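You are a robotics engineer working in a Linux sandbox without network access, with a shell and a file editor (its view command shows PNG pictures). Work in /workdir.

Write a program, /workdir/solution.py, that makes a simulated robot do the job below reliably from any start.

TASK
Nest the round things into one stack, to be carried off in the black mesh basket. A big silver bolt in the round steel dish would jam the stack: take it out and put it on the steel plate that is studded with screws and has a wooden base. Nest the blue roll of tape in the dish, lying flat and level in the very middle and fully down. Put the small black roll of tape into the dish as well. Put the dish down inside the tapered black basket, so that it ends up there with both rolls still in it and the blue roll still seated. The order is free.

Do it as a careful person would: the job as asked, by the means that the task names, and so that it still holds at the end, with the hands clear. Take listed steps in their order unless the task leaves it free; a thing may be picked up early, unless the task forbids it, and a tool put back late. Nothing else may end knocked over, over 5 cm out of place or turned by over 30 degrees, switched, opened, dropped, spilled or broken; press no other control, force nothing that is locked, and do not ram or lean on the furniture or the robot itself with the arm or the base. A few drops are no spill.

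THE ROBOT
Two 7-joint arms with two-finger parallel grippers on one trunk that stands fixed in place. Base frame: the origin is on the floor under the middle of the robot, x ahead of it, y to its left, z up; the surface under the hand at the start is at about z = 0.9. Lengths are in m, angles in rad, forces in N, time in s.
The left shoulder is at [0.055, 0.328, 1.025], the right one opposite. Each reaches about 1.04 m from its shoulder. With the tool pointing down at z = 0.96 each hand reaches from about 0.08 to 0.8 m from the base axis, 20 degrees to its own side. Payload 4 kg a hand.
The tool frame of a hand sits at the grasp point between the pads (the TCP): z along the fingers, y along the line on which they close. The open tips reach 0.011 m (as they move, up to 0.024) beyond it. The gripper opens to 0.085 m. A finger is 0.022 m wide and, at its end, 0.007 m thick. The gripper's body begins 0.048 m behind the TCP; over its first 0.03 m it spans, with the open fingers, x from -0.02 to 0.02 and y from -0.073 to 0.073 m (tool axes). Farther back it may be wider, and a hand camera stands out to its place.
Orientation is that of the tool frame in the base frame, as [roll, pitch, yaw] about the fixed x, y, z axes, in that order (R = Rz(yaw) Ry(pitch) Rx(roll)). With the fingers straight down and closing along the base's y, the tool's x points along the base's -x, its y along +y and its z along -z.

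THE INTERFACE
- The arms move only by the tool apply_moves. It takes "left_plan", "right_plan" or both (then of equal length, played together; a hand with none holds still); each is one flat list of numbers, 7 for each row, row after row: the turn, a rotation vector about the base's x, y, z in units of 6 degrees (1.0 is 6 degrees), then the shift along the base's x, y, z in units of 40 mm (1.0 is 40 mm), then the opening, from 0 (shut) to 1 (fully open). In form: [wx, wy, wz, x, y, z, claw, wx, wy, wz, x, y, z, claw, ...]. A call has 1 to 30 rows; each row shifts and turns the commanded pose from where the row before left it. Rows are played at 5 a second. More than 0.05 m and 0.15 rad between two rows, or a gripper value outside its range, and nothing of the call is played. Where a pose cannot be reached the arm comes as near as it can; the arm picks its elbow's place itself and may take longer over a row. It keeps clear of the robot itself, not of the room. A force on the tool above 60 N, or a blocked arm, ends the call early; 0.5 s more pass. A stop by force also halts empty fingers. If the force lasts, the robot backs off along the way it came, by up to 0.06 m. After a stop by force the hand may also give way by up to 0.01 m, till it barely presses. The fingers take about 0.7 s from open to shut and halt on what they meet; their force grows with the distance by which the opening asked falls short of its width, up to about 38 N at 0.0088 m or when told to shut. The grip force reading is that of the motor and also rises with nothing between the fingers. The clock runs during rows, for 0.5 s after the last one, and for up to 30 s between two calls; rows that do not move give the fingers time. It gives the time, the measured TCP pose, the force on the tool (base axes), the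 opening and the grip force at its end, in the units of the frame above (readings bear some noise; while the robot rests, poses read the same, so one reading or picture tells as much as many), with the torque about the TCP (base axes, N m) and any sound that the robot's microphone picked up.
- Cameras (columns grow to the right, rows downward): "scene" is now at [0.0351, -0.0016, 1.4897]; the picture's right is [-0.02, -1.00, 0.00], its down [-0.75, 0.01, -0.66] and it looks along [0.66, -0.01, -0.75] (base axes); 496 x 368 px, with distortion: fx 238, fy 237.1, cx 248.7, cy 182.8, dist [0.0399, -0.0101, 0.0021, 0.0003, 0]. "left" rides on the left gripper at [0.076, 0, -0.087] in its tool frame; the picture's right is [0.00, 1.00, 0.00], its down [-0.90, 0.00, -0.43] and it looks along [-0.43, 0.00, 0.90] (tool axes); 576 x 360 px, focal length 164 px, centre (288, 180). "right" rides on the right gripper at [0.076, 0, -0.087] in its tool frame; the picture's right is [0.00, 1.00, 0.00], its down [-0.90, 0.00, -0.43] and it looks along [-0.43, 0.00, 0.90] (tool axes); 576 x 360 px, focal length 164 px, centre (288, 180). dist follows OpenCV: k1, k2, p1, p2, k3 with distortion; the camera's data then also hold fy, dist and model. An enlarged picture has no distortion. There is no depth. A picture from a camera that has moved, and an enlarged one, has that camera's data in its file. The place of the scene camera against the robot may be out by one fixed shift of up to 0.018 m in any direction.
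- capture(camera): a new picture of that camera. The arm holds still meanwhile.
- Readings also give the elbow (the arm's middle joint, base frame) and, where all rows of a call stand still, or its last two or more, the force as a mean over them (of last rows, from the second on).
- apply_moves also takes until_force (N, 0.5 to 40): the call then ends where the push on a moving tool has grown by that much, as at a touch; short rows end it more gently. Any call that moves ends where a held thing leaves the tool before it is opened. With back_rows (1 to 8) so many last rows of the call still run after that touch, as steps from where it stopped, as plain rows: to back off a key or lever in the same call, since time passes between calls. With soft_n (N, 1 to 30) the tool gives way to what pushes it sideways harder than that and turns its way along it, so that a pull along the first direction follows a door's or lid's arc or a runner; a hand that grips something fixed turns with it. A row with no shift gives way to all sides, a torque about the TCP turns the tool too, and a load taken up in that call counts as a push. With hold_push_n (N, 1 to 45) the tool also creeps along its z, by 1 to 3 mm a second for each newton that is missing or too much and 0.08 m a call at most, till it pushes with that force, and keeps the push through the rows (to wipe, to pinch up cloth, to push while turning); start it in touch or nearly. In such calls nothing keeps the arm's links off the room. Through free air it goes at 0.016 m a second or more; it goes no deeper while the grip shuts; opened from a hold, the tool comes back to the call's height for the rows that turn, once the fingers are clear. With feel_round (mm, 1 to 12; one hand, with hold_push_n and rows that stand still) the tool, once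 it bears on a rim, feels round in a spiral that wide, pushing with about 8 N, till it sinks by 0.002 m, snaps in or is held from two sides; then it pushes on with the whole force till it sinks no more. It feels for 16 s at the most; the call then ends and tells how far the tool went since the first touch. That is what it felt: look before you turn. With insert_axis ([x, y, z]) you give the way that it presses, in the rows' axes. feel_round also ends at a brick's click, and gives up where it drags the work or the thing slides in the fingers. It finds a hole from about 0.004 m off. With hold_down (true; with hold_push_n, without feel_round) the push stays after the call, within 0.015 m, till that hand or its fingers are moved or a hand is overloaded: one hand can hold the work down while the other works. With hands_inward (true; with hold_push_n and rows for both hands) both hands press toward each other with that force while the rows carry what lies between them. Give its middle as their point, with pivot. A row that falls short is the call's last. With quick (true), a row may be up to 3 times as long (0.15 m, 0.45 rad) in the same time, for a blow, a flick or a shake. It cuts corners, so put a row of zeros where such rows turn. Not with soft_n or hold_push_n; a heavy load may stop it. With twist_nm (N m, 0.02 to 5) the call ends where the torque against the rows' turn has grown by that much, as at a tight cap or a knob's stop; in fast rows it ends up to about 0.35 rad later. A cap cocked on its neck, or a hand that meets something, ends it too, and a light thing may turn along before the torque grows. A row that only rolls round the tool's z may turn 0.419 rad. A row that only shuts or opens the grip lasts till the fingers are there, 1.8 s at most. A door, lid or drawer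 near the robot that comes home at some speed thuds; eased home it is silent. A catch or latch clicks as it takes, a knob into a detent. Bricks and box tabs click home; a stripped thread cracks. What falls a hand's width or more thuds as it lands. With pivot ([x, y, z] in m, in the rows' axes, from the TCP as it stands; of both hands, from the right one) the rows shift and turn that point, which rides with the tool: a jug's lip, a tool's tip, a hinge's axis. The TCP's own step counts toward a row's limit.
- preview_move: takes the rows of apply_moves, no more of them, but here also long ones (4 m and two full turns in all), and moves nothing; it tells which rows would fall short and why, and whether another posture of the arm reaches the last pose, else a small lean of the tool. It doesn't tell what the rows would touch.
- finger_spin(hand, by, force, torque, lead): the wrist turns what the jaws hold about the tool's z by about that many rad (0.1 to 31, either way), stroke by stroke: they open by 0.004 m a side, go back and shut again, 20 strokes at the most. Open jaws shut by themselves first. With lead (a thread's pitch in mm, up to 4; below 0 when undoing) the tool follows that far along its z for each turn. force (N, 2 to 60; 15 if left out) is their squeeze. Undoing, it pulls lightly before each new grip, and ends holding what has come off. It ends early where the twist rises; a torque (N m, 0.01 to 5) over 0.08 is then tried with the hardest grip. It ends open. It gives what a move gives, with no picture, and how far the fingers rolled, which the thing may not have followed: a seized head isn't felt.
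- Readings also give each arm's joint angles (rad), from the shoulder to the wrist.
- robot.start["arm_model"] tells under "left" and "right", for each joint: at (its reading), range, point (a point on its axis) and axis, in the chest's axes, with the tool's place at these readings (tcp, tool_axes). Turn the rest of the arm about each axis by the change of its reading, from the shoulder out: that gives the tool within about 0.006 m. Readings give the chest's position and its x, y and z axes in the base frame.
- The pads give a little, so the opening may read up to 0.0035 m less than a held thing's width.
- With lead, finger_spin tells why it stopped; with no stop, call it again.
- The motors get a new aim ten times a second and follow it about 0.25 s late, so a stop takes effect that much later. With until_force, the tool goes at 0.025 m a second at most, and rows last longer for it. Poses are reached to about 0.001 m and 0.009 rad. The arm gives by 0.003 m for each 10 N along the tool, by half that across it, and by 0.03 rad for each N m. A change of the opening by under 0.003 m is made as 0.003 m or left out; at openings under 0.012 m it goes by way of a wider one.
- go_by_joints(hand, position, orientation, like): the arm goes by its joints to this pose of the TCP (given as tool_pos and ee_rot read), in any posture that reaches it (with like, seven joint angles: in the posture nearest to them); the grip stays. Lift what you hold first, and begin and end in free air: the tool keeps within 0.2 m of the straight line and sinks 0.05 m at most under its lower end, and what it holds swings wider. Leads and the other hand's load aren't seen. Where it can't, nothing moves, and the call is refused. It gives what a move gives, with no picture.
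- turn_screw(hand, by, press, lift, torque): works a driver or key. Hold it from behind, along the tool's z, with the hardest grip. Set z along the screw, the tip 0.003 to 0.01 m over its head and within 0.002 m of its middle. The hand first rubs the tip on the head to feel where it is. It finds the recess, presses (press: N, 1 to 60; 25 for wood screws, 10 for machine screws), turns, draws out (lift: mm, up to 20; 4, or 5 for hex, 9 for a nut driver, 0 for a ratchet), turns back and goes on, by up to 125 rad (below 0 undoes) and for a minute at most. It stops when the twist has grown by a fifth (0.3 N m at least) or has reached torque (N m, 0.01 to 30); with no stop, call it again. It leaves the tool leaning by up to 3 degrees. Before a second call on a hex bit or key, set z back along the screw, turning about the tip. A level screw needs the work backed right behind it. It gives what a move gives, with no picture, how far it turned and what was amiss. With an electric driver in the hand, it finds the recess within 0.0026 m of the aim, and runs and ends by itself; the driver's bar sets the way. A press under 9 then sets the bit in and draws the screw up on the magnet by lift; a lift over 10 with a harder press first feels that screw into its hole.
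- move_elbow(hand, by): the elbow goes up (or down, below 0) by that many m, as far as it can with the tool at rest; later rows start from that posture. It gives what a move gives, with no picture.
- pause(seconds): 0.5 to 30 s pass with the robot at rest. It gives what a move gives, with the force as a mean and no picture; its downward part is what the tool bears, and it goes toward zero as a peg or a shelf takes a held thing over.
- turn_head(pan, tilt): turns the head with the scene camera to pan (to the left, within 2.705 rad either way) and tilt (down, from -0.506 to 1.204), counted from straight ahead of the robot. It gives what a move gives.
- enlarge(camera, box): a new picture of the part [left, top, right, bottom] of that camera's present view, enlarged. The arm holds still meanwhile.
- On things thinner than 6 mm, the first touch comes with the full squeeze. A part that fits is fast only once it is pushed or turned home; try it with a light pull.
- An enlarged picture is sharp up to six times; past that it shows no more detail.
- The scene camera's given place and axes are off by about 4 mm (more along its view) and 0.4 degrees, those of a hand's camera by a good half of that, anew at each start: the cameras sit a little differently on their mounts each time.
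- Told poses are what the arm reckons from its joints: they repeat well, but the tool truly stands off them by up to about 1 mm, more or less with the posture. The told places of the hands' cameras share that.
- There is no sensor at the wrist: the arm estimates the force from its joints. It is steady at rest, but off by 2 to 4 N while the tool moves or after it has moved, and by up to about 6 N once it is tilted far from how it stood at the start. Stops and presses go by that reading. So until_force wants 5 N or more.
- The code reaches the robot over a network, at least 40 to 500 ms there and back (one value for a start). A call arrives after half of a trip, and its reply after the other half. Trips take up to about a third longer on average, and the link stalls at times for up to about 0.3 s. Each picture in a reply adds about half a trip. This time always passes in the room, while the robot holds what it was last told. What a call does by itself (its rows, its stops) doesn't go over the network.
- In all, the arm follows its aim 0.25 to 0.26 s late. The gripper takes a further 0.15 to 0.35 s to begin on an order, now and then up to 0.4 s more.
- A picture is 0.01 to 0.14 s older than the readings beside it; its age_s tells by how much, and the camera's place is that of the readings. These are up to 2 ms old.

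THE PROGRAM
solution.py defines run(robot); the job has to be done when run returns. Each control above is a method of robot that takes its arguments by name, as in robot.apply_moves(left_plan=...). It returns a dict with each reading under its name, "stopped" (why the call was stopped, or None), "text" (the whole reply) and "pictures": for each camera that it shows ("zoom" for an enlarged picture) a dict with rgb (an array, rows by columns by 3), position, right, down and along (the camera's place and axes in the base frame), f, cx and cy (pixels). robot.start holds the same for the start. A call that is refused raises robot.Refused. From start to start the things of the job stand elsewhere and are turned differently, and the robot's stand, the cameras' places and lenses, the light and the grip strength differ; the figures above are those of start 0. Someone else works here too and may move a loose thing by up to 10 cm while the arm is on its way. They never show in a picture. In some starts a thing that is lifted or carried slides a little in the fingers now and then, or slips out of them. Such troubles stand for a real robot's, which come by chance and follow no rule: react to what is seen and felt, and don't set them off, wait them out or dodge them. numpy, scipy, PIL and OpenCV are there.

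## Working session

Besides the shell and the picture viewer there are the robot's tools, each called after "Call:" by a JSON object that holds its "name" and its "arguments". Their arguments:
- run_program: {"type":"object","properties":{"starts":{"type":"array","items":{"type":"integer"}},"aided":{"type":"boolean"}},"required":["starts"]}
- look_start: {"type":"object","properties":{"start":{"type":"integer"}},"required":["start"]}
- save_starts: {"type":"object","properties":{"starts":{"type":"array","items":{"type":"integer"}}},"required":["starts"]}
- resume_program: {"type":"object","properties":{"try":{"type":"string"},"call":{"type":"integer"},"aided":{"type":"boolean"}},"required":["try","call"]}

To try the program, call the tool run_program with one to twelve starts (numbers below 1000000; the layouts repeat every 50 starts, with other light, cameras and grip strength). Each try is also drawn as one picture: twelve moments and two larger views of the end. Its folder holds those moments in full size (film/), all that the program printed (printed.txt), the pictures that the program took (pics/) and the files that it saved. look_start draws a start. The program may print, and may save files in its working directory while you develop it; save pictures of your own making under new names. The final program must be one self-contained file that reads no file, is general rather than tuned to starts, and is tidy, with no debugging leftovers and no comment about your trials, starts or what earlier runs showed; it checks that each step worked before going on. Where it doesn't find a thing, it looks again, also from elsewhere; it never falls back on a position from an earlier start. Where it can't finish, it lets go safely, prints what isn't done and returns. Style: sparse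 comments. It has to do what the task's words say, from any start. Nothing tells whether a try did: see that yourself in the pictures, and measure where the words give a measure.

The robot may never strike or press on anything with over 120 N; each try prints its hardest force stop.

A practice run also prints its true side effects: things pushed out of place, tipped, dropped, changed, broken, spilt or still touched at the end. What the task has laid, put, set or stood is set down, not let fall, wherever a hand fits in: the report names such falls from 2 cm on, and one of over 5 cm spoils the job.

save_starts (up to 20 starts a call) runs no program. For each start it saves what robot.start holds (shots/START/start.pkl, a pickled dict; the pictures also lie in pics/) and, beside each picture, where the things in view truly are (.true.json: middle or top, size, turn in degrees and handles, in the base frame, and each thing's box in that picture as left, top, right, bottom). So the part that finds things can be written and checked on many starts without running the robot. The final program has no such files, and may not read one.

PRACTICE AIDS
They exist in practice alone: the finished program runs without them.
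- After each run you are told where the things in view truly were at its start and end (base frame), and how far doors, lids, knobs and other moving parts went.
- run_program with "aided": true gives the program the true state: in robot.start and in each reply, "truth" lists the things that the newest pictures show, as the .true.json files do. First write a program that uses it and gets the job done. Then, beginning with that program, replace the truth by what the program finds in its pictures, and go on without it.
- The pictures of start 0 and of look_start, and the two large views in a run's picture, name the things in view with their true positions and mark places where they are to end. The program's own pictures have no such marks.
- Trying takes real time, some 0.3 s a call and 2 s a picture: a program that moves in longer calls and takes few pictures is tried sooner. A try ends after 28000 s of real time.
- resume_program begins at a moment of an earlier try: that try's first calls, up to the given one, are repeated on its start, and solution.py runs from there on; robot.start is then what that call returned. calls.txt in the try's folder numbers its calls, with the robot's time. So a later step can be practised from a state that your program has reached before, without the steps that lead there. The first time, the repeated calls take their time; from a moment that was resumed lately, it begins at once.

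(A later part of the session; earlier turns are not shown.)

```bash
cd /workdir; cat src/c_cam.py src/d_arm.py
```

```text
# ---------------------------------------------------------------- pictures

VIEW_AXES = ("right", "down", "along")
HEAD_TILT = 0.87
# For each pan of the head: squares (x, y, half side) to search for the round things, and for the plate.
SCENE_VIEWS = [
    (0.0, ([(0.75, 0.24, 0.26), (0.75, -0.2, 0.26)], [(0.33, 0.13, 0.24)])),
    (0.0, ([(0.35, 0.22, 0.24), (0.35, -0.22, 0.24)], [(0.45, 0.0, 0.4)])),
    (0.6, ([(0.7, 0.6, 0.3)], [(0.35, 0.5, 0.3)])),
    (-0.6, ([(0.7, -0.6, 0.3)], [(0.35, -0.5, 0.3)])),
]
SCOUTING = [np.array([x, y, TABLE]) for x, y in product((0.63, 0.86, 0.38), (0.1, 0.38, -0.2, -0.5))]
Sighting = namedtuple("Sighting", "foot facing quality")
# grain: the pitch of the first search; turns: the headings to try; least: the agreement that counts as found;
# faint: the same for a thing that is just where it should be, and may be largely hidden.
Look = namedtuple("Look", "radius height grain turns least faint")
LOOKS = {
    "bolt": Look(0.03, 0.02, 0.001, range(0, 180, 3), 0.43, 0.33),
    "plate": Look(0.11, 0.03, 0.008, range(0, 180, 8), 0.48, 0.29),
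    "dish": Look(0.075, 0.042, 0.003, None, 0.23, 0.15),
    "basket": Look(0.13, 0.29, 0.005, None, 0.11, 0.08),
    "blue": Look(0.055, 0.025, 0.004, None, 0.33, 0.19),
    "black": Look(0.031, 0.019, 0.0025, None, 0.26, 0.16),
    "blue on edge": Look(0.056, 0.11, 0.004, range(0, 180, 10), 0.55, 0.5),
    "black on edge": Look(0.032, 0.062, 0.003, range(0, 180, 12), 0.55, 0.5),
    "fingers": Look(0.048, 0.0, 0.0015, None, 0.3, 0.18),
}
# At the points, the channel should be higher on the side `high` than on the side `low`.
Cue = namedtuple("Cue", "channel points low high exact")


def project(camera, points):
    offset = np.asarray(points) - camera["position"]
    depth = np.maximum(offset @ camera["along"], 1e-3)
    return np.stack([camera["cx"] + camera["f"] * (offset @ camera["right"]) / depth,
                     camera["cy"] + camera["f"] * (offset @ camera["down"]) / depth], -1)


def shifted(camera, shift):
    return dict(camera, position=camera["position"] + shift)


def seen_from(camera, position, axes):
    turned = {key: camera[key] @ axes for key in VIEW_AXES}
    return dict(camera, position=(camera["position"] - position) @ axes, **turned)


def outline(name, foot, margin):
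    return np.vstack([circle(foot + UP * z, LOOKS[name].radius + margin, 12) for z in (0, LOOKS[name].height)])


def blurred(image, sigma):
    return cv2.GaussianBlur(image, (0, 0), max(sigma, 0.4))


def channel(picture, name, sigma):
    """Brightness or warmth of colour, scaled so that a clear edge changes it by one or more."""
    red, green, blue = np.moveaxis(blurred(picture["rgb"].astype(np.float32) + 10, sigma), 2, 0)
    return 6 * np.log(red + green + blue) if name == "light" else 7 * np.log(red / blue)


def edge(name, points, normals, exact=True):
    return [Cue(name, points, -normals, normals, exact)]


def ridge(name, points, normals):
    return [Cue(name, points, side * normals, 0 * normals, True) for side in (-1.5, 1.5)]


def finger_cues(count):
    """The edges of the fully open fingers, in the tool frame."""
    x, y, z = FINGER_WIDTH / 2, FULL_OPEN / 2, tip_reach(FULL_OPEN)
    lines = [("light", (x, y + 0.0015, z), (x, y + 0.0015, z - 0.036), (0, 1, 0)),
             ("light", (x, y + 0.007, z - 0.018), (x, y + 0.007, z - 0.036), (0, -1, 0)),
             ("warm", (x, y + 0.007, z), (x, y + 0.007, z - 0.01), (0, 1, 0)),
             ("warm", (x, y + 0.001, z), (x, y + 0.006, z), (1, 0, 0)),
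             ("light", (x, y, z), (-x, y, z), (0, -1, 0)),
             ("light", (-x, y, z), (-x, y, z - 0.02), (0, -1, 0))]
    mirror = np.repeat([[1, 1, 1], [1, -1, 1]], count, 0)
    return [edge(name, np.tile(np.linspace(a, b, count), (2, 1)) * mirror, normal * mirror)[0]
            for name, a, b, normal in lines]


def edge_on_cues(name, eye, count):
    """The outline of a roll that stands on its edge, with its axis along x."""
    radius, _, height = SHAPES[name]
    middle = UP * radius
    sight = eye - middle
    plane = np.linalg.svd([sight])[2][1:]
    rims = np.vstack([circle(UP * side * height / 2, radius, 36) for side in (-1, 1)])[:, ::-1]
    flat = rims @ plane.T / (1 - rims @ sight / (sight @ sight))[:, None]
    sides = ConvexHull(flat).equations
    rays = circle(np.zeros(3), 1.0, count)[:, :2] @ np.linalg.cholesky(np.cov(flat.T)).T
    nearness = rays @ sides[:, :2].T / -sides[:, 2]
    points, normals = middle + rays / nearness.max(1)[:, None] @ plane, sides[nearness.argmax(1), :2] @ plane
    return edge("warm", points, normals) + (edge("light", points, normals) if name == "black" else [])


def cues_for(name, eye, count):
    """What shows a thing that stands at the origin to a camera at eye."""
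    out = circle(np.zeros(3), 1.0, count)

    def ring(radius, height):
        return radius * out + UP * np.reshape(height, (-1, 1))

    def silhouette(radius, height):
        return ring(radius, height * (out @ eye < radius))

    def sides(xs, y, z):
        normals = np.repeat([[0, 1.0, 0], [0, -1.0, 0]], len(xs), 0)
        return np.outer(np.tile(xs, 2), [1, 0, 0]) + y * normals + UP * z, normals

    if name == "fingers":
        return finger_cues(count // 6)
    if name in ON_EDGE.values():
        return edge_on_cues(name.split()[0], eye, count)
    if name == "blue":
        return edge("warm", ring(0.0411, 0.025), -out) + edge("warm", silhouette(0.055, 0.025), out, False)
    if name == "black":
        return (edge("light", ring(0.0208, 0.019), -out) + edge("warm", ring(0.0208, 0.019), -out)
                + edge("light", ring(0.0177, 0.019), out, False) + edge("warm", silhouette(0.031, 0.019), out, False))
    if name == "dish":
        return (ridge("light", ring(0.0741, 0.041), out) + edge("light", ring(0.0748, 0.041), -out)
                + edge("warm", ring(0.0748, 0.041), out, False) + edge("light", ring(0.063, DISH_FLOOR), -out, False))
    if name == "basket":
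        band = 0.014 * (out @ eye > 0.13)
        return (edge("light", ring(0.13, 0.287 - band), out) + edge("light", ring(0.124, 0.273 + band), -out)
                + edge("warm", silhouette(0.104, 0.018), out))
    along, across = np.linspace(-0.45, 0.45, count // 3), [1, 0, 2]
    long = sides(along * PLATE[0], PLATE[1] / 2, PLATE_TOP - TABLE)
    short = sides(along * PLATE[1], PLATE[0] / 2, PLATE_TOP - TABLE)
    return edge("warm", *long) + edge("warm", short[0][:, across], short[1][:, across])


def agreement(picture, images, cues, reach, feet, yaw):
    """How well the picture shows the cues, from -1 to 1, for each of the feet."""
    view = np.array([picture[key] for key in VIEW_AXES])
    centres = ((feet - picture["position"]) @ view.T).astype(np.float32).T[:, :, None]
    total = 0.0
    for cue in cues:
        values = []
        for side in (cue.low, cue.high):
            x, y, z = centres + (view @ turn(UP * yaw) @ (cue.points + reach * side).T).astype(np.float32)[:, None]
            zoom = float(picture["f"]) / np.maximum(z, 1e-3)
            values.append(cv2.remap(images[cue.channel], x * zoom + float(picture["cx"] - 0.5),
                                    y * zoom + float(picture["cy"] - 0.5), cv2.INTER_LINEAR, borderValue=np.nan))
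        rise = np.nan_to_num(values[1] - values[0])
        total = total + (rise / (abs(rise) + 1)).mean(1)
    return total / len(cues)


def lookup(picture, image, points, border=cv2.BORDER_CONSTANT):
    pixels = (project(picture, points) - 0.5).astype(np.float32)
    return cv2.remap(image, pixels, None, cv2.INTER_CUBIC, borderMode=border)


def refine(name, picture, images, reaches, foot, yaw, ranged):
    """Fits the thing's place on ever finer grids; where ranged, its size in the picture gives its height."""
    look = LOOKS[name]
    for level, stride, count in ((0, 0.5, 2), (1, 0.8, 3), (2, 0.8, 7), (2, 0.25, 3), (2, 0.07, 3)):
        eye = picture["position"] - foot
        cues = cues_for(name, eye @ turn(UP * yaw), 72)
        near = stride * reaches[level] * np.arange(-count, count + 1)
        closer = (eye - UP * look.height) / look.radius
        feet = foot + grid(near, near, near if ranged else [0.0]) @ [[1, 0, 0], [0, 1, 0], closer]
        yaws = yaw + near / look.radius if look.turns else [0.0]
        fitted = [cue for cue in cues if cue.exact or level < 2]
        fits = np.array([agreement(picture, images[level], fitted, reaches[level], feet, yaw) for yaw in yaws])
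        i, j = np.unravel_index(fits.argmax(), fits.shape)
        foot, yaw = feet[j], yaws[i]
    quality = agreement(picture, images[1], cues, reaches[1], foot[None], yaw)[0]
    return Sighting(foot, heading(yaw) if look.turns else None, quality)


def find(name, picture, guess, span):
    """The thing within span of the guess, or None."""
    look = LOOKS[name]
    distance = max((guess + UP * look.height - picture["position"]) @ picture["along"], 0.08)
    pixel = distance / picture["f"]
    close = np.linalg.norm(guess - picture["position"]) < 0.58
    ranged = not close if name == "basket" else close and not look.turns
    rough = name in ON_EDGE.values() or (name in SHAPES and not close)
    reaches = np.geomspace(look.grain, look.grain if rough else min(1.2 * pixel, look.grain), 3)
    yaws = np.radians(look.turns or [0])
    cues = [cues_for(name, (picture["position"] - guess) @ turn(UP * yaw), 24 if span > 0.1 else 48) for yaw in yaws]
    keys = {cue.channel for cue in cues[0]}
    images = [{key: channel(picture, key, 0.45 * reach / pixel) for key in keys} for reach in reaches]

    steps = np.arange(-span, span + 1e-6, look.grain)
    rises = steps[::2] if name == "fingers" else [0.0, 0.012, 0.024] if ranged and span < 0.1 else [0.0]
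    feet = guess + grid(steps, steps, rises)
    scores = np.hstack([[agreement(picture, images[0], shown, look.grain, part, yaw) for shown, yaw in zip(cues, yaws)]
                        for part in np.array_split(feet, 1 + len(feet) // 4000)])
    peaks, sightings = scores.max(0), []
    while len(sightings) < 4 and peaks.max() > max(0.5 * look.least, 0.7 * scores.max()):
        best = peaks.argmax()
        peaks[np.linalg.norm(feet[:, :2] - feet[best, :2], axis=1) < 2.5 * look.grain] = -1
        sightings.append(refine(name, picture, images, reaches, feet[best], yaws[scores[:, best].argmax()], ranged))
    best = max((s for s in sightings if abs(s.foot[2] - guess[2]) < 0.055), key=lambda s: s.quality, default=None)
    expected = best and span < 0.1 and apart(best.foot, guess) < 0.015
    return best if best and best.quality > (look.faint if expected else look.least) else None


def find_bolt(picture, guess, span):
    """The clearest band of ribs at the pitch of the bolt's thread, sought in a top view."""
    cell, rim = LOOKS["bolt"].grain, 30
    half = round(span / cell) + rim + 5
    steps = np.arange(-3 * half, 3 * half) * cell / 3
    points = guess + grid(steps, steps, [0.008]).reshape(len(steps), -1, 3)
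    light = lookup(picture, np.log(picture["rgb"].mean(2, dtype=np.float32) + 20), points, cv2.BORDER_REPLICATE)
    spectrum = np.fft.fft2(light - light.mean()) / 9
    band = np.fft.ifftshift(np.arange(-half, half))
    bell = np.exp(-0.5 * (band[:, None] ** 2 + band ** 2) / (0.32 * half) ** 2)
    sightings = []
    for yaw in np.radians(LOOKS["bolt"].turns):
        i, j, _ = np.round(heading(yaw) * 2 * half * cell / THREAD_PITCH).astype(int)
        ribs = abs(np.fft.ifft2(spectrum[np.ix_(band + i, band + j)] * bell))
        ribs = cv2.warpAffine(ribs, cv2.getRotationMatrix2D((half, half), -np.degrees(yaw), 1), ribs.shape)
        # Edges and letters are short along the heading and drop out.
        ribs = np.log(blurred(cv2.morphologyEx(ribs, cv2.MORPH_OPEN, np.ones((19, 1))), 1) + 0.005)
        rise = cv2.blur(ribs, (5, 1)) - [np.roll(ribs, flank, 1) for flank in (-9, 9)]
        rise /= abs(rise) + 1
        _, quality, _, (v, u) = cv2.minMaxLoc(cv2.blur(rise.mean(0) + rise.min(0), (1, 49))[rim:-rim, rim:-rim] / 2)
        foot = guess + turn(UP * yaw) @ [u + rim - half, v + rim - half, 0] * cell
        sightings.append(Sighting(foot, heading(yaw), quality))
    return max(sightings, key=lambda s: s.quality)


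def sunk(picture, point, height):
    """The point moved along the camera's ray to this height."""
    ray = point - picture["position"]
    return point + ray * (height - point[2]) / ray[2]


def free_spots(scene, name, foot):
    """Places on the table, and how much bare room each leaves round the thing that was taken up at foot."""
    look = LOOKS[name]
    pitch = 0.005
    xs, ys = np.arange(0.51, 1.0, pitch), np.arange(-0.6, 0.5, pitch)
    spots = grid(xs, ys, [TABLE])
    top = lookup(scene, np.log(blurred(scene["rgb"].astype(np.float32), 1.0) + 10), spots.reshape(len(xs), len(ys), 3))
    change = top - np.median(top[: len(xs) // 2, len(ys) // 2:], axis=(0, 1))
    bare = (np.ptp(change, axis=2) < 0.17) & (abs(change.mean(2)) < 0.35)
    if foot[2] < TABLE + 0.002:
        for height in np.linspace(0, look.height, 4):
            rays = spots + (scene["position"] - spots) * height / (scene["position"][2] - TABLE) - foot
            bare |= np.hypot(*rays.T[:2]).reshape(bare.shape) < look.radius + 0.02
    room = cv2.distanceTransform(np.pad(bare, 1).astype(np.uint8), cv2.DIST_L2, 5)[1:-1, 1:-1].ravel()
    return spots, pitch * room - look.radius


# ---------------------------------------------------------------- moving

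class Link:
    """The robot and its newest readings."""

    def __init__(self, robot):
        self.robot = robot
        self.readings = robot.start

    def call(self, control, **arguments):
        try:
            reply = getattr(self.robot, control)(**arguments)
        except self.robot.Refused as error:
            raise Trouble(f"{control} was refused: {error}") from None
        if "left_tool_pos" in reply:
            self.readings = reply
        return reply

    def enlarge(self, name, pixels=None):
        """A picture without distortion from the named camera, enlarged on the given pixels."""
        size = np.array(self.robot.start["pictures"][name]["rgb"].shape[1::-1])
        pixels = np.clip([[0, 0], size] if pixels is None else pixels, 0, size)
        half = size / 2 * max(*np.ptp(pixels, axis=0) / size, 1 / 6)
        middle = np.clip((pixels.min(0) + pixels.max(0)) / 2, half, size - half)
        box = np.round(np.r_[middle - half, middle + half]).astype(int).tolist()
        return self.call("enlarge", camera=name, box=box)["pictures"]["zoom"]


class Arm:
    def __init__(self, link, side):
        self.link, self.side = link, side
        self.chain = Chain(link.robot.start, side)
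        self.opening = FULL_OPEN
        self.hold = None
        self.way_out = []
        self.pressed = None
        self.lens = seen_from(link.robot.start["pictures"][side], *self.pose)
        self.lens_error = np.zeros(3)

    def reading(self, name):
        return np.array(self.link.readings[f"{self.side}_{name}"])

    @property
    def pose(self):
        return self.reading("tool_pos"), Rotation.from_euler("xyz", self.reading("ee_rot")).as_matrix()

    @property
    def joints(self):
        return self.reading("joint angles")

    @property
    def gap(self):
        return float(np.clip(self.reading("opening"), 0, FULL_OPEN))

    @property
    def tip_height(self):
        position, axes = self.pose
        return position[2] + axes[2, 2] * tip_reach(self.gap) - abs(axes[2, 0]) * FINGER_WIDTH / 2

    @property
    def load(self):
        if self.hold and self.hold.name in SHAPES:
            return load_balls(self.hold.name, self.hold.foot, *self.hold.grasp[:2])
        return None

    @property
    def balls(self):
        return loaded(self.gap, self.load)

    def grips(self):
        """Whether the fingers are shut on something about as wide as the thing that they went for."""
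        width = self.hold.grasp.width
        return self.reading("finger_force") > 5 and max(EMPTY, 0.8 * width - 0.003) < self.gap < width + 0.011

    def play(self, rows, **options):
        """Gives why the rows were cut short, or None."""
        for i in range(0, len(rows), 30):
            plan = {self.side + "_plan": np.ravel(rows[i:i + 30]).tolist()}
            stopped = self.link.call("apply_moves", **plan, **options)["stopped"]
            if stopped:
                return stopped
        return None

    def row(self, swing=(0, 0, 0), shift=(0, 0, 0)):
        return np.r_[np.divide(swing, np.radians(6)), np.divide(shift, 0.04), self.opening / FULL_OPEN]

    def rows_through(self, poses, pace):
        (position, axes), rows = self.pose, []
        if self.pressed:
            # Rows count from the commanded pose, which a press has left beyond the real one.
            rows.append(self.row(turn_between(self.pressed[1], axes), position - self.pressed[0]))
            self.pressed = None
        steps = []
        for goal, goal_axes in poses:
            swing, shift = turn_between(axes, goal_axes), goal - position
            count = int(max(np.linalg.norm(shift) / pace, np.linalg.norm(swing) / min(5 * pace, 0.14))) + 1
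            steps += [np.array([swing, shift]) / count] * count
            position, axes = goal, goal_axes
        steps[:1] = [0.35 * steps[0], 0.65 * steps[0]]
        steps[-1:] = [0.65 * steps[-1], 0.35 * steps[-1]]
        return rows + [self.row(*step) for step in steps]

    def go(self, poses, pace=0.032, within=0.005):
        """Moves through free air and trims off what is left at the end."""
        for _ in range(2):
            stopped = self.play(self.rows_through(poses, pace) + [self.row()] * 2)
            if stopped:
                raise Trouble(f"the {self.side} arm was stopped: {stopped}")
            poses, pace = poses[-1:], 0.012
            left = np.linalg.norm(self.pose[0] - poses[0][0])
            if left < within:
                break
        if left > 0.006:
            raise Trouble(f"the {self.side} arm fell short of its aim")

    def settle(self, pose):
        self.go([pose], 0.012, 0.0007)

    def feel(self, poses, force=12):
        """Moves slowly until a push is felt; gives how far above the last pose the hand ends."""
        stopped = self.play(self.rows_through(poses, 0.005) + [self.row()], until_force=force)
        if stopped and "as was asked" not in stopped:
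            raise Trouble(f"the {self.side} arm was stopped: {stopped}")
        self.pressed = None if stopped else poses[-1]
        return self.pose[0][2] - poses[-1][0][2]

    def jaws(self, opening, steps=1):
        if opening != self.opening:
            start, rows = self.gap, []
            for part in np.linspace(start, opening, steps + 1)[1:]:
                self.opening = part
                rows.append(self.row())
            self.play(rows + [self.row()] * 2)

    def release(self, opening):
        self.jaws(opening, 2)
        self.hold = None

    def take_posture(self, joints):
        position, axes = (v[0] for v in self.chain.forward(joints[None])[:2])
        self.link.call("go_by_joints", hand=self.side, position=position.tolist(), like=joints.tolist(),
                       orientation=Rotation.from_matrix(axes).as_euler("xyz").tolist())

    def calibrate(self):
        """Learns from the open fingers how the camera sits on its mount."""
        self.jaws(FULL_OPEN)
        picture = self.link.enlarge(self.side, project(self.lens, grid([-0.02, 0.02], [-0.055, 0.055], [-0.03, 0.02])))
        sighting = find("fingers", seen_from(picture, *self.pose), np.zeros(3), 0.012)
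        if sighting:
            self.lens_error = sighting.foot

    def look(self, points):
        position, axes = self.pose
        picture = self.link.enlarge(self.side, project(self.lens, (points - position) @ axes + self.lens_error))
        return shifted(picture, -axes @ self.lens_error)

    def blanked(self, picture):
        """The picture with nothing where it shows the fingers or their load."""
        rgb, hand = picture["rgb"].astype(np.float32), loaded(self.gap)
        for balls in (hand[hand[:, 2] > -0.085], self.load):
            if balls is not None:
                pixels = project(picture, place_balls(balls, *self.pose))
                cv2.fillConvexPoly(rgb, cv2.convexHull(pixels.astype(np.int32)), [np.nan] * 3)
        return dict(picture, rgb=rgb)
```

```bash
cd /workdir; sed -n 1,345p src/e_job.py
```

```text
# ---------------------------------------------------------------- the job

CENTRED, WITHIN_DISH = 0.0012, 0.012
ATTEMPTS = 10


class Job:
    def __init__(self, robot):
        self.link = Link(robot)
        self.left, self.right = self.arms = Arm(self.link, "left"), Arm(self.link, "right")
        self.at, self.facing = {}, {}
        self.bumps, self.blind = [], []
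        self.bolt_laid = False
        self.missed = defaultdict(list)
        self.scene, self.scene_shift = None, np.zeros(3)
        self.sidestep = np.zeros(3)

    # Seeing

    def note(self, name, sighting, slack):
        """Takes the thing to lie on what is under it, unless it is seen higher than that by more than slack."""
        height = self.support(name, sighting.foot)
        aloft = sighting.facing is None and sighting.foot[2] > height + slack
        self.at[name] = sighting.foot if aloft else at_height(sighting.foot, height)
        self.facing[name] = sighting.facing

    def support(self, name, place):
        """The height of what lies under the named thing at this place."""
        if name in ("basket", "plate"):
            return TABLE
        if name != "dish" and self.in_dish(place):
            return self.at["dish"][2] + DISH_FLOOR
        if self.in_basket(place):
            return BASKET_FLOOR
        return PLATE_TOP if self.on_plate(place) else LEDGE_TOP if self.on_plate(place, -LEDGE_WIDTH) else TABLE

    def in_basket(self, place):
        return apart(place, self.at["basket"]) < BASKET_FOOT

    def in_dish(self, place):
        return "dish" in self.at and apart(place, self.at["dish"]) < SHAPES["dish"].radius - 0.005

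    def bolt_in_dish(self):
        return "bolt" not in self.at or self.in_dish(self.at["bolt"])

    def on_plate(self, place, margin=0.0):
        return "plate" in self.at and beyond(place, self.at["plate"], self.facing["plate"], PLATE).max() < -margin

    def spot(self, arm, name, guess, span):
        """Looks for a thing with a hand's camera, enlarged on the span round the guess."""
        if name == "bolt":
            return self.spot_bolt(arm, guess, span)
        picture, on_edge = arm.look(outline(name, guess, span)), name in ON_EDGE.values()
        sighting = find(name, arm.blanked(picture) if on_edge or name == "basket" else picture, guess, span + 0.03)
        return None if sighting and on_edge and apart(sighting.foot, self.at["basket"]) < BASKET_MOUTH else sighting

    def spot_bolt(self, arm, guess, span):
        """The thread shows only in strong enlargements, so the likeliest place gets a closer look."""
        for span, least in ((span, LOOKS["bolt"].faint), (0.008, LOOKS["bolt"].least)):
            picture = arm.look(outline("bolt", guess, span))
            sighting = find_bolt(picture, guess, span + 0.03)
            through_mesh = basket_gap(np.linspace(picture["position"], sighting.foot), 0.0, self.at["basket"]) < 0.01
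            if sighting.quality < least or through_mesh:
                return None
            guess = sunk(picture, sighting.foot, self.support("bolt", sighting.foot))
        return sighting._replace(foot=guess)

    def spot_near(self, arm, name, guess):
        if name != "bolt" and name not in ON_EDGE.values():
            return self.spot(arm, name, guess, 0.13)
        for place in guess + grid([0, 0.09, -0.09], [0, 0.09, -0.09], [0]):
            sighting = self.spot(arm, name, at_height(place, self.support(name, place)), 0.04)
            if sighting:
                return sighting
        return None

    def see(self, arm, name, span=0.03):
        """Looks at a thing where it should be, then farther round; gives how far its place was off."""
        guess = self.at[name]
        sighting = self.spot(arm, name, guess, span)
        if sighting is None and name != "bolt":
            sighting = self.spot_near(arm, name, guess)
        if sighting is None:
            self.missed[name].append(guess)
            raise Trouble(f"the {NAMES[name]} is not in the {arm.side} hand's view")
        self.note(name, sighting, 0.007)
        return self.at[name] - guess

    def survey(self, name, views=SCENE_VIEWS):
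        """Looks for a thing with the head's camera while the arms stand aside."""
        for arm in self.arms:
            self.park(arm)
        for pan, areas in views:
            if abs(np.subtract(self.link.readings["head pan, tilt"], [pan, HEAD_TILT])).max() > 0.02:
                self.link.call("turn_head", pan=pan, tilt=HEAD_TILT)
                self.scene = None
            if name == "basket" or self.scene is None:
                self.scene = shifted(self.link.enlarge("scene"), self.scene_shift)
            sightings = []
            for x, y, span in areas[name == "plate"]:
                middle, picture = np.array([x, y, TABLE]), self.scene
                if name != "basket":
                    pixels = project(self.scene, circle(middle, span * 1.25, 16))
                    picture = shifted(self.link.enlarge("scene", pixels), self.scene_shift)
                sightings.append(find(name, picture, middle, span))
            sightings = [s for s in sightings if s and all(apart(s.foot, place) > 0.03 for place in self.missed[name])]
            if sightings:
                return max(sightings, key=lambda s: s.quality)
        return None

    def scout(self, name, places):
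        """Looks for a thing with a hand's camera from above these places."""
        for place in places:
            arm = self.left if place[1] > self.at["basket"][1] + 0.15 else self.right
            if self.in_basket(place):
                self.look_into_basket()
            elif not self.hover(arm, place):
                continue
            sighting = self.spot_near(arm, name, at_height(place, self.support(name, place)))
            if sighting:
                return sighting
        return None

    def hover(self, arm, place):
        """Brings a hand's camera over the place, if there is a way."""
        self.make_way(arm)
        self.back_out(arm)
        azimuth = bearing(place - arm.chain.shoulder)
        height = BASKET_TOP + 0.06 if apart(place, self.at["basket"]) < 0.27 else TABLE + 0.19
        position = at_height(place - heading(azimuth) * 0.07 + self.sidestep, height)
        endings = [[within_reach(arm.chain, position, tool_axes(azimuth, tilt))] for tilt in (0.0, 0.3, 0.6)]
        found = best_route(arm.chain, arm.joints, endings, [0.0, 0.3, 0.6], self.at["basket"], arm.balls, 0.006, 30)
        if found:
            arm.go(found[1])
        return found is not None

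    def locate(self, name):
        """Finds a thing anew, from wherever it can be seen."""
        self.locate_basket()
        last = [self.at[name]] if name in self.at else []
        if name == "bolt":
            sighting = self.scout(name, last + list(np.linspace(self.at["dish"], self.at["plate"], 3)))
        else:
            inside = last and self.in_basket(last[0]) and self.scout(name, last)
            sighting = inside or self.survey(name, SCENE_VIEWS[:1])
            sighting = sighting or self.scout(name, last + [self.at["basket"], self.at["basket"] + [0.18, 0, 0]])
            sighting = sighting or self.survey(name, SCENE_VIEWS[1:])
        sighting = sighting or self.scout(name, [place for place in SCOUTING if not self.in_basket(place)])
        if sighting is None and name in ON_EDGE:
            sighting = self.scout(name, self.tip_over(name, last))
        if sighting is None:
            self.missed[name].clear()
            self.sidestep = heading(bearing(self.sidestep) + 2.4) * 0.06
            raise Trouble(f"the {NAMES[name]} is nowhere to be seen")
        self.note(name, sighting, 0.012)

    def locate_closely(self, name):
        self.locate(name)
        if self.in_basket(self.at[name]):
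            self.look_into_basket()
            for thing in dict.fromkeys(["dish", name]):
                self.see(self.right, thing)

    def locate_basket(self):
        """Keeps the basket's place as the hand's camera gave it, unless it has clearly changed."""
        sighting = self.survey("basket")
        if sighting is None:
            self.missed["basket"].clear()
            raise Trouble("the basket is nowhere to be seen")
        foot = sunk(self.scene, sighting.foot, TABLE)
        if apart(foot, self.at.setdefault("basket", foot)) > 0.012:
            self.shift_basket(foot - self.at["basket"])
        return foot

    def shift_basket(self, shift):
        for name in [name for name, place in self.at.items() if self.in_basket(place)]:
            self.at[name] = self.at[name] + shift

    def look_into_basket(self):
        def inside():
            chain, basket = self.right.chain, self.at["basket"]
            return within_reach(chain, basket + UP * 0.1, tool_axes(bearing(basket - chain.shoulder)))

        self.over_basket(inside)

    def over_basket(self, goal):
        """Brings the right hand over the basket as it stands now; gives the way down to the pose goal()."""
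        arm = self.right
        self.make_way(arm)
        for _ in range(4):
            descent = basket_descent(arm.chain, self.at["basket"], arm.balls, *goal())
            self.travel(arm, descent, 1)
            before = self.at["basket"]
            shift = self.see(arm, "basket")
            if np.linalg.norm(shift) > 0.005:
                self.at["basket"] = before
                self.shift_basket(shift)
            if np.linalg.norm(shift) < 0.03:
                return basket_descent(arm.chain, self.at["basket"], arm.balls, *goal())
        raise Trouble("the basket does not stay put")

    # Getting about

    def blocks(self, but):
        """What the hand keeps off, less the leeway for finger tips to reach the plate and the dish's inner wall."""
        leeway = 0.008
        blocks = [Block(self.at[name], heading(0), np.zeros(2), radius, (radius + leeway) * (name == "dish"),
                        self.at[name][2] + height)
                  for name, (radius, _, height) in SHAPES.items() if name in self.at and name != but]
        if but != "plate":
            blocks += [Block(self.at["plate"], self.facing["plate"], size - leeway, 0.0, 0.0, top - leeway)
                       for size, top in ((PLATE, PLATE_TOP), (PLATE + 2 * LEDGE_WIDTH, LEDGE_TOP))]
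        return blocks

    def travel(self, arm, ending, count):
        """Goes round the basket to the first poses of the ending."""
        arm.way_out = []
        if near_pose(arm.pose, ending[0], 0.03, 0.2):
            return arm.go(ending[:count], 0.02)
        for tries, need in ((8, 0.006), (60, 0.006), (300, 0.003), (100, -0.01)):
            found = best_route(arm.chain, arm.joints, [ending], [0], self.at["basket"], arm.balls, need, tries)
            if found and (found[2] > 0.02 or tries > 8):
                return arm.go(found[1][:3 + count])
        raise Trouble(f"there is no way for the {arm.side} arm")

    def back_out(self, arm):
        position, axes = arm.pose
        if apart(position, self.at["basket"]) < BASKET_MOUTH:
            arm.way_out = basket_descent(arm.chain, self.at["basket"], arm.balls, position, axes)[-2::-1]
        elif position[2] < TABLE + 0.09:
            arm.way_out.insert(0, within_reach(arm.chain, position + UP * 0.04 - axes[:, 2] * 0.03, axes))
        poses, arm.way_out = arm.way_out, []
        if poses:
            arm.go(poses, 0.018)

    def park(self, arm):
        home = home_joints(arm.chain)
        if abs(arm.joints - home).max() > 0.5:
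            self.back_out(arm)
            self.travel(arm, [home_pose(arm.chain)], 1)
        if abs(arm.joints - home).max() > 0.5:
            arm.take_posture(home)

    def make_way(self, arm):
        self.park(self.right if arm is self.left else self.left)

    def plan(self, arm, grasps, name):
        """A grasp for the named thing, or a set-down on it."""
        grasps = [shunning(grasp, self.bumps, self.blind) for grasp in grasps]
        return plan_grasp(arm.chain, arm.joints, grasps, self.at["basket"], self.blocks(name), arm.load)

    def either_arm(self, grasps, name):
        """The arm that is best placed for one of the grasps, and its plan."""
        options = [(arm, plan) for arm in self.arms if (plan := self.plan(arm, grasps, name))]
        if not options:
            raise Trouble(f"the {NAMES[name]} is out of reach")
        return min(options, key=lambda option: option[1].price)

    def stand_off(self, arm, plan):
        if plan is None:
            raise Trouble(f"the {arm.side} arm can't get there")
        self.make_way(arm)
        arm.way_out = []
        arm.go(plan.route[:4])
        arm.way_out = [plan.route[2]]

    def lift(self, arm, grasp):
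        arm.go(approach(arm.chain, grasp, self.at["basket"])[1::-1], 0.012)

    # Taking and setting down

    def take(self, arm, name, grasps):
        """Picks up a thing with one of grasps(), looking twice on the way in."""
        for _ in range(5):
            facing = self.facing[name]
            plan = self.plan(arm, grasps(), name)
            if plan:
                arm.jaws(plan.grasp.opening)
            self.stand_off(arm, plan)
            shift = self.see_on_the_way(arm, name, 0.03, plan.grasp)
            if np.linalg.norm(shift) > 0.012 or (facing is not None and abs(facing @ self.facing[name]) < 0.985):
                continue
            over, axes = plan.route[4]
            arm.settle((over + shift, axes))
            more = self.see_on_the_way(arm, name, 0.012, plan.grasp)
            if np.linalg.norm(more) > 0.012:
                arm.go([plan.route[3]], 0.015)
                continue
            grasp = plan.grasp._replace(position=plan.grasp.position + shift + more)
            if np.linalg.norm(more) > 0.002:
                arm.settle((over + shift + more, axes))
            self.pinch(arm, name, grasp)
            self.lift(arm, grasp)
            return self.check_hold(arm)
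        raise Trouble(f"the {NAMES[name]} does not stay put")

    def see_on_the_way(self, arm, name, span, grasp):
        try:
            return self.see(arm, name, span)
        except Trouble:
            self.blind.append(grasp)
            raise

    def pinch(self, arm, name, grasp, shortfall=0.004):
        # A bolt may lean on the very thing that stops the fingers.
        if arm.feel([grasp[:2]]) < (0.022 if grasp.width == BOLT_WIDTH else shortfall):
            arm.jaws(0.0)
            foot = self.at[name]
            if name == "bolt":
                foot = at_height(foot, arm.tip_height - 0.0022)
                grasp = grasp._replace(position=arm.pose[0])
            arm.hold = Hold(name, grasp, foot)
            if arm.grips():
                return
            arm.release(grasp.opening)
        self.bumps.append(finger_tips(grasp))
        raise Trouble(f"the fingers did not get hold of the {NAMES[name]}")

    def check_hold(self, arm):
        if not arm.grips():
            raise Trouble(f"the {NAMES[arm.hold.name]} is not in the fingers")

    def set_down(self, arm, plan, opening):
        """From the plan's stand-off on. A bolt that hangs head down is pushed flat, if need be sideways."""
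        name, (position, axes) = arm.hold.name, plan.grasp[:2]
        self.check_hold(arm)
        for aside in (0, 0.035, -0.035) if name == "bolt" else (0,):
            goal = position + at_height(axes[:, 0] * aside, -0.002)
            if arm.feel([plan.route[4]] * (aside == 0) + [(goal, axes)], 25) < 0.02:
                break
        else:
            raise Trouble(f"something is under the {NAMES[name]}")
        self.at[name] = arm.hold.foot_at(goal + UP * 0.002, axes)
        arm.release(opening)
        self.lift(arm, plan.grasp._replace(position=goal))

    def tip_over(self, name, last):
        """Lays a roll flat if it has landed on its edge; gives the places to look for it then."""
        hint = self.survey(ON_EDGE[name])
        places = ([hint.foot] if hint else []) + last + SCOUTING
        standing = self.scout(ON_EDGE[name], [place for place in places if not self.in_basket(place)])
        if standing is None:
            return []
        foot, ways = standing.foot, (standing.facing, -standing.facing)
        arm, plan = self.either_arm([push for way in ways for push in topples(name, foot, way)], name)
```

```bash
cd /workdir; sed -n 346,700p src/e_job.py
```

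```text
        start, axes = plan.route[5]
        way = max(ways, key=lambda way: way @ (foot - start - axes[:, 2] * tip_reach(0.0)))
        end = start + way * (RUN_UP + SHAPES[name].height)
        arm.jaws(0.0)
        self.stand_off(arm, plan)
        arm.feel(plan.route[4:] + [(end, axes)], 8)
        self.lift(arm, plan.grasp._replace(position=arm.pose[0]))
        return [foot + way * SHAPES[name].radius]

    def set_aside(self, arm, reach=0.7):
        """Sets the held thing down on bare table, within reach of the right shoulder."""
        hold = arm.hold
        self.back_out(arm)
        spots, room = free_spots(self.scene, hold.name, hold.foot)
        too_far = np.maximum(np.linalg.norm((spots - self.right.chain.shoulder)[:, :2], axis=1) - reach, 0)
        crowded = np.maximum(0.035 - room, 0) + np.maximum(0.24 - np.linalg.norm(spots - self.at["basket"], axis=1), 0)
        prices = np.linalg.norm(spots - hold.foot, axis=1) + 20 * (crowded + too_far)
        prices[(room < 0.01) | (arm is self.left) & (spots[:, 1] < self.at["basket"][1])] = np.inf
        options = []
        for _ in range(5):
            best = prices.argmin()
            if np.isfinite(prices[best]):
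                options += [hold.standing(spots[best], a, 3 * prices[best]) for a in np.radians(np.arange(0, 360, 10))]
            prices[np.linalg.norm(spots - spots[best], axis=1) < 0.06] = np.inf
        plan = self.plan(arm, options, hold.name)
        self.stand_off(arm, plan)
        self.set_down(arm, plan, hold.grasp.opening)

    # The steps

    def get_ready(self):
        for arm in self.arms:
            if abs(arm.joints - home_joints(arm.chain)).max() > 0.5 and "basket" not in self.at:
                position, axes = arm.pose
                arm.go([(at_height(home_pose(arm.chain)[0] * [0.85, 0.8, 1], max(position[2], TABLE + 0.25)), axes)])
                arm.take_posture(home_joints(arm.chain))
            arm.calibrate()
        self.locate_basket()
        self.look_into_basket()
        near = self.at["basket"]
        error = near - self.locate_basket()
        if np.linalg.norm(error) > 0.045:
            raise Trouble("the basket has been moved")
        self.scene_shift += error
        self.at["basket"] = near

    def move_bolt(self):
        arm = self.left
        self.locate("plate")
        if self.bolt_in_dish():
            self.locate("dish")
        if "bolt" in self.at:
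            self.locate("bolt")
            if self.bolt_laid and self.on_plate(self.at["bolt"], 0.01):
                return
            if self.on_plate(self.at["bolt"], -0.05):
                self.see(arm, "plate")
            if apart(self.at["bolt"], self.at["dish"]) < 0.12 and not self.in_basket(self.at["dish"]):
                self.see(arm, "dish")
        else:
            self.at["bolt"], self.facing["bolt"] = self.at["dish"] + UP * DISH_FLOOR, heading(np.pi / 2)
        self.bolt_laid = False
        self.take(arm, "bolt", lambda: bolt_grasps(self.at["bolt"], self.facing["bolt"], partial(self.support, "bolt")))
        for _ in range(4):
            angle = bearing(self.facing["plate"]) - bearing(self.facing["bolt"])
            options = [arm.hold.standing(at_height(self.at["plate"], PLATE_TOP), angle + flip) for flip in (0, np.pi)]
            plan, lane = self.plan(arm, options, "plate"), self.facing["plate"]
            self.stand_off(arm, plan)
            if np.linalg.norm(self.see(arm, "plate")) < 0.004 and abs(lane @ self.facing["plate"]) > 0.997:
                break
        else:
            raise Trouble("the plate does not stay put")
        self.set_down(arm, plan, arm.hold.grasp.width + 0.011)
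        self.bolt_laid = True
        self.see(arm, "bolt", 0.015)
        if not self.on_plate(self.at["bolt"]):
            raise Trouble("the bolt is not on the plate")

    def move_dish(self):
        arm = self.right
        self.locate_closely("dish")
        if self.in_basket(self.at["dish"]):
            return
        if not self.plan(arm, dish_grasps(self.at["dish"]), "dish"):
            self.fetch("dish", 0.74)
        self.take(arm, "dish", lambda: dish_grasps(self.at["dish"]))
        hold = arm.hold
        side = np.sign((hold.foot - hold.grasp.position) @ hold.grasp.axes[:, 1])
        azimuth = bearing(self.at["basket"] - arm.chain.shoulder) + side * np.radians(60)
        out = heading(azimuth)

        def resting():
            middle = self.at["basket"] - heading(azimuth - side * np.radians(15)) * 0.021
            position = at_height(middle + out * 0.0725, BASKET_FLOOR + hold.grasp.position[2] - hold.foot[2])
            leaning = tool_axes(azimuth, np.radians(12), side * np.pi / 2)
            return position, within_reach(arm.chain, position + UP * 0.03, leaning)[1]

        # The dish goes in aslant; it meets the floor with one edge and levels out as the hand sinks.
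        descent = self.over_basket(lambda: (resting()[0] - out * 0.017 + UP * 0.055, resting()[1]))
        position, axes = resting()
        arm.go(descent, 0.015)
        self.check_hold(arm)
        if arm.feel([(position - out * 0.004 + UP * 0.022, axes), (position - UP * 0.008, axes)], 30) > 0.035:
            raise Trouble("the dish did not come down in the basket")
        self.at["dish"] = at_height(position - out * 0.065, BASKET_FLOOR)
        arm.release(0.026)
        arm.go([(position + UP * 0.04 - out * 0.012, axes)] + descent[-2::-1], 0.015)
        self.look_into_basket()
        self.see(arm, "dish")
        if not self.in_basket(self.at["dish"]):
            raise Trouble("the dish is not in the basket")

    def nest_grasps(self, name, foot):
        """Pinches, tilts and grasps for a roll that lies level at this place in the basket, best first."""
        rated = []
        for pinch in NESTING[name]:
            for tilt in NESTING_TILTS:
                grasps = [g._replace(opening=g.width + 0.008) for g in roll_grasps(name, foot, [pinch], [tilt])]
                for price, grasp in rank_grasps(self.right.chain, grasps, self.at["basket"], [], -0.002)[:1]:
                    off_middle = (foot - self.at["dish"]) @ grasp.axes[:, 1]
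                    rated.append((price + 60 * off_middle * np.sign(pinch.offset), pinch, tilt, grasp))
        if not rated:
            raise Trouble(f"there is no room for the hand at the {NAMES[name]}'s place in the basket")
        return [item[1:] for item in sorted(rated, key=lambda item: item[0])]

    def bring_roll(self, name):
        """Ends with the roll in the right hand, just above its place in the dish."""
        arm = self.right
        ways = self.nest_grasps(name, self.at["dish"] + UP * DISH_FLOOR)
        pinch, tilt, aim = ways[0]

        def grasps():
            return roll_grasps(name, self.at[name], [pinch], [tilt])

        plan = self.plan(arm, grasps(), name)
        if plan is None or plan.price > -0.9:
            self.fetch(name, 0.655 + WRIST_TO_TCP * np.sin(tilt))
            for pinch, tilt, aim in ways:
                if self.plan(arm, grasps(), name):
                    break
        self.take(arm, name, grasps)
        angle = bearing(aim.axes[:, 1]) - bearing(arm.hold.grasp.axes[:, 1])
        descent = self.over_basket(lambda: arm.hold.standing(self.at["dish"] + UP * (DISH_FLOOR + 0.04), angle)[:2])
        arm.go(descent, 0.015)
        self.check_hold(arm)

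    def reach_in(self, pose):
        """Brings the empty right hand to a pose deep in the basket."""
        arm = self.right
        if near_pose(arm.pose, pose, 0.08, 0.5):
            arm.go([pose], 0.012)
        else:
            self.back_out(arm)
            arm.go(self.over_basket(lambda: pose), 0.015)

    def nudge_blue(self, extra):
        """Pushes the blue roll toward the dish's middle from inside its hole; gives how far it ends short."""
        arm, foot = self.right, self.at["blue"]
        goal = at_height(self.at["dish"], foot[2])
        rated = rank_grasps(arm.chain, list(nudges(foot, goal, arm.pose[1])), self.at["basket"], [], -0.002)
        if not rated:
            raise Trouble("there is no room for the hand in the basket")
        end, way = rated[0][1], unit(goal - foot)
        arm.jaws(end.opening)
        self.reach_in((end.position - way * 0.012 + UP * 0.035, end.axes))
        shift = self.see(arm, "blue", 0.012)
        start = end.position + shift - way * (apart(foot, goal) + 0.004)
        arm.settle((start + UP * 0.02, end.axes))
        if arm.feel([(start, end.axes)], 8) > 0.004:
            raise Trouble("the fingers missed the blue roll's hole")
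        arm.go([(end.position + shift + way * extra, end.axes)], 0.002)
        arm.go([(start, end.axes), (start - way * 0.008 + UP * 0.04, end.axes)], 0.008)
        self.see(arm, "blue", 0.012)
        self.see(arm, "dish", 0.012)
        return (self.at["dish"] - self.at["blue"])[:2] @ way[:2]

    def retake(self, name):
        """Takes hold of a roll that lies amiss in the basket and lifts it a little."""
        arm = self.right
        pinch, _, grasp = self.nest_grasps(name, self.at[name])[0]
        above = (grasp.position + UP * 0.045, grasp.axes)
        arm.jaws(pinch.opening if name == "black" else grasp.opening)
        self.reach_in(above)
        shift = self.see(arm, name, 0.015)
        arm.settle((above[0] + shift, grasp.axes))
        self.pinch(arm, name, grasp._replace(position=grasp.position + shift), 0.009)
        arm.go([(arm.pose[0] + UP * 0.007, grasp.axes)], 0.008)

    def fetch(self, name, reach):
        """Brings a round thing from afar to where the right hand can take it from above."""
        def grasps():
            if name == "dish":
                return dish_grasps(self.at[name])
            return roll_grasps(name, self.at[name], FETCHING[name], np.radians(np.arange(9, 67, 3)))

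        arm, _ = self.either_arm(list(grasps()), name)
        self.take(arm, name, grasps)
        self.set_aside(arm, reach)

    def bring_over(self, target):
        """Centres the held roll over the target, going by where the camera sees it in the hand."""
        arm = self.right
        position, axes = arm.pose
        sighting = self.spot(arm, arm.hold.name, arm.hold.foot_at(position, axes), 0.015)
        if sighting is None:
            raise Trouble(f"the {NAMES[arm.hold.name]} can't be made out in the hand")
        arm.hold = arm.hold._replace(grasp=arm.hold.grasp._replace(position=position, axes=axes), foot=sighting.foot)
        if apart(target, sighting.foot) > 0.0006:
            arm.settle((position + at_height(target - sighting.foot, 0), axes))

    def lower_roll(self, by):
        arm = self.right
        position, axes = arm.pose
        if arm.feel([(position - UP * by, axes)], 9) > 0.012:
            raise Trouble(f"the {NAMES[arm.hold.name]} did not go down into the dish")

    def leave_roll(self, play):
        arm, name = self.right, self.right.hold.name
        arm.release(arm.gap + play)
        position, axes = arm.pose
        self.at[name] = self.at["dish"] + UP * DISH_FLOOR
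        arm.go([(position + UP * 0.045, axes)], 0.008)
        self.see(arm, name, 0.015)
        self.see(arm, "dish", 0.012)

    def seated(self, name, within=WITHIN_DISH):
        if name not in self.at:
            return False
        floor = self.at["dish"] + UP * DISH_FLOOR
        return apart(self.at[name], floor) < within and self.at[name][2] < floor[2] + 0.005

    def nest_blue(self):
        arm = self.right
        self.locate_closely("blue")
        if not self.seated("blue"):
            if self.in_basket(self.at["blue"]):
                self.retake("blue")
            else:
                self.bring_roll("blue")
                self.bring_over(self.at["dish"])
                self.lower_roll(arm.hold.foot[2] - self.at["dish"][2] - DISH_FLOOR - 0.008)
            self.see(arm, "dish", 0.012)
            self.bring_over(self.at["dish"])
            self.lower_roll(arm.hold.foot[2] - self.at["dish"][2] - DISH_FLOOR + 0.002)
            # There is next to no room between the outer finger and the dish's wall.
            self.leave_roll(0.0035)
        extra = 0.0
        for _ in range(4):
            if self.seated("blue", CENTRED) or not self.seated("blue"):
                break
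            extra += 0.6 * np.clip(self.nudge_blue(extra), -0.003, 0.003)
        if not self.seated("blue", 2 * CENTRED):
            raise Trouble("the blue roll is not in the middle of the dish")

    def nest_black(self):
        self.locate_closely("black")
        if not self.seated("black"):
            if self.in_basket(self.at["black"]):
                self.retake("black")
            else:
                self.bring_roll("black")
            self.see(self.right, "blue", 0.012)
            self.bring_over(self.at["blue"])
            # The fingers don't fit into the blue roll's hole, so they stop just above it.
            self.lower_roll(self.right.tip_height - self.at["dish"][2] - DISH_FLOOR - SHAPES["blue"].height - 0.0015)
            self.leave_roll(0.009)
        self.see(self.right, "blue", 0.012)
        if not self.seated("black"):
            raise Trouble("the black roll does not lie on the dish's floor")

    # The whole

    def empty_hand(self, arm):
        if arm.hold:
            self.link.call("pause", seconds=1)
            if arm.gap > EMPTY:
                return self.set_aside(arm)
            self.at[arm.hold.name] = at_height(arm.hold.foot_at(*arm.pose), TABLE)
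            arm.release(arm.hold.grasp.width + 0.012)

    def let_go(self, arm):
        """Lowers what is still held until it bears on something."""
        if arm.hold:
            position, axes = arm.pose
            arm.feel([(at_height(position, min(position[2], TABLE + 0.02)), axes)], 9)
            arm.release(min(arm.gap + 0.02, FULL_OPEN))

    def insist(self, step):
        for _ in range(ATTEMPTS):
            try:
                for arm in self.arms:
                    self.empty_hand(arm)
                step()
                return True
            except Trouble as trouble:
                print(f"Setback: {trouble}")
        return False

    def work(self):
        if not self.insist(self.get_ready):
            return
        self.insist(self.move_bolt)
        if self.bolt_in_dish() or not self.insist(self.move_dish):
            return
        self.insist(self.nest_blue)
        if self.seated("blue") and self.insist(self.nest_black):
            self.insist(self.move_bolt)

    def stand_back(self):
        for action, arm in product((self.empty_hand, self.let_go, self.park), self.arms):
            try:
                if "basket" in self.at:
                    action(arm)
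            except Trouble as trouble:
                print(f"Setback: {trouble}")

    def lacks(self):
        goals = {"the bolt is not on the steel plate": "bolt" in self.at and self.on_plate(self.at["bolt"]),
                 "the dish is not in the basket": "dish" in self.at and self.in_basket(self.at["dish"]),
                 "the blue roll is not seated in the middle of the dish": self.seated("blue", 2 * CENTRED),
                 "the black roll is not in the dish": self.seated("black")}
        return [words for words, met in goals.items() if not met]

    def do(self):
        try:
            self.work()
        finally:
            self.stand_back()
            print("\n".join(f"Not done: {words}" for words in self.lacks()) or "Done.")


def run(robot):
    Job(robot).do()
```

```bash
cd /workdir; ls runs | tail -n 30; grep -l "no way for" runs/*/printed.txt; for d in $(grep -l "no way for" runs/*/printed.txt); do echo $d; cat $d | cut -c1-150 | head -20; done
```

```text
033_start3
033_start40
033_start42
033_start7
034_start41
034_start44
034_start47
035_start12
035_start23
035_start40
035_start42
036_start23
036_start40
037_start14
037_start27
037_start3
038_start140
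038_start142
038_start207
038_start215
038_start229
038_start234
038_start248
038_start301
038_start319
038_start336
039_start12
039_start301
040_start12
040_start301
runs/027_start167/printed.txt
runs/038_start215/printed.txt
runs/027_start167/printed.txt
Setback: there is no way for the right arm
Setback: there is no way for the right arm
Setback: there is no way for the left arm
Setback: the left arm can't get there
Setback: there is no way for the right arm
Setback: there is no way for the left arm
Setback: there is no way for the left arm
Setback: there is no way for the right arm
Done.
runs/038_start215/printed.txt
Setback: there is no way for the right arm
Done.
```

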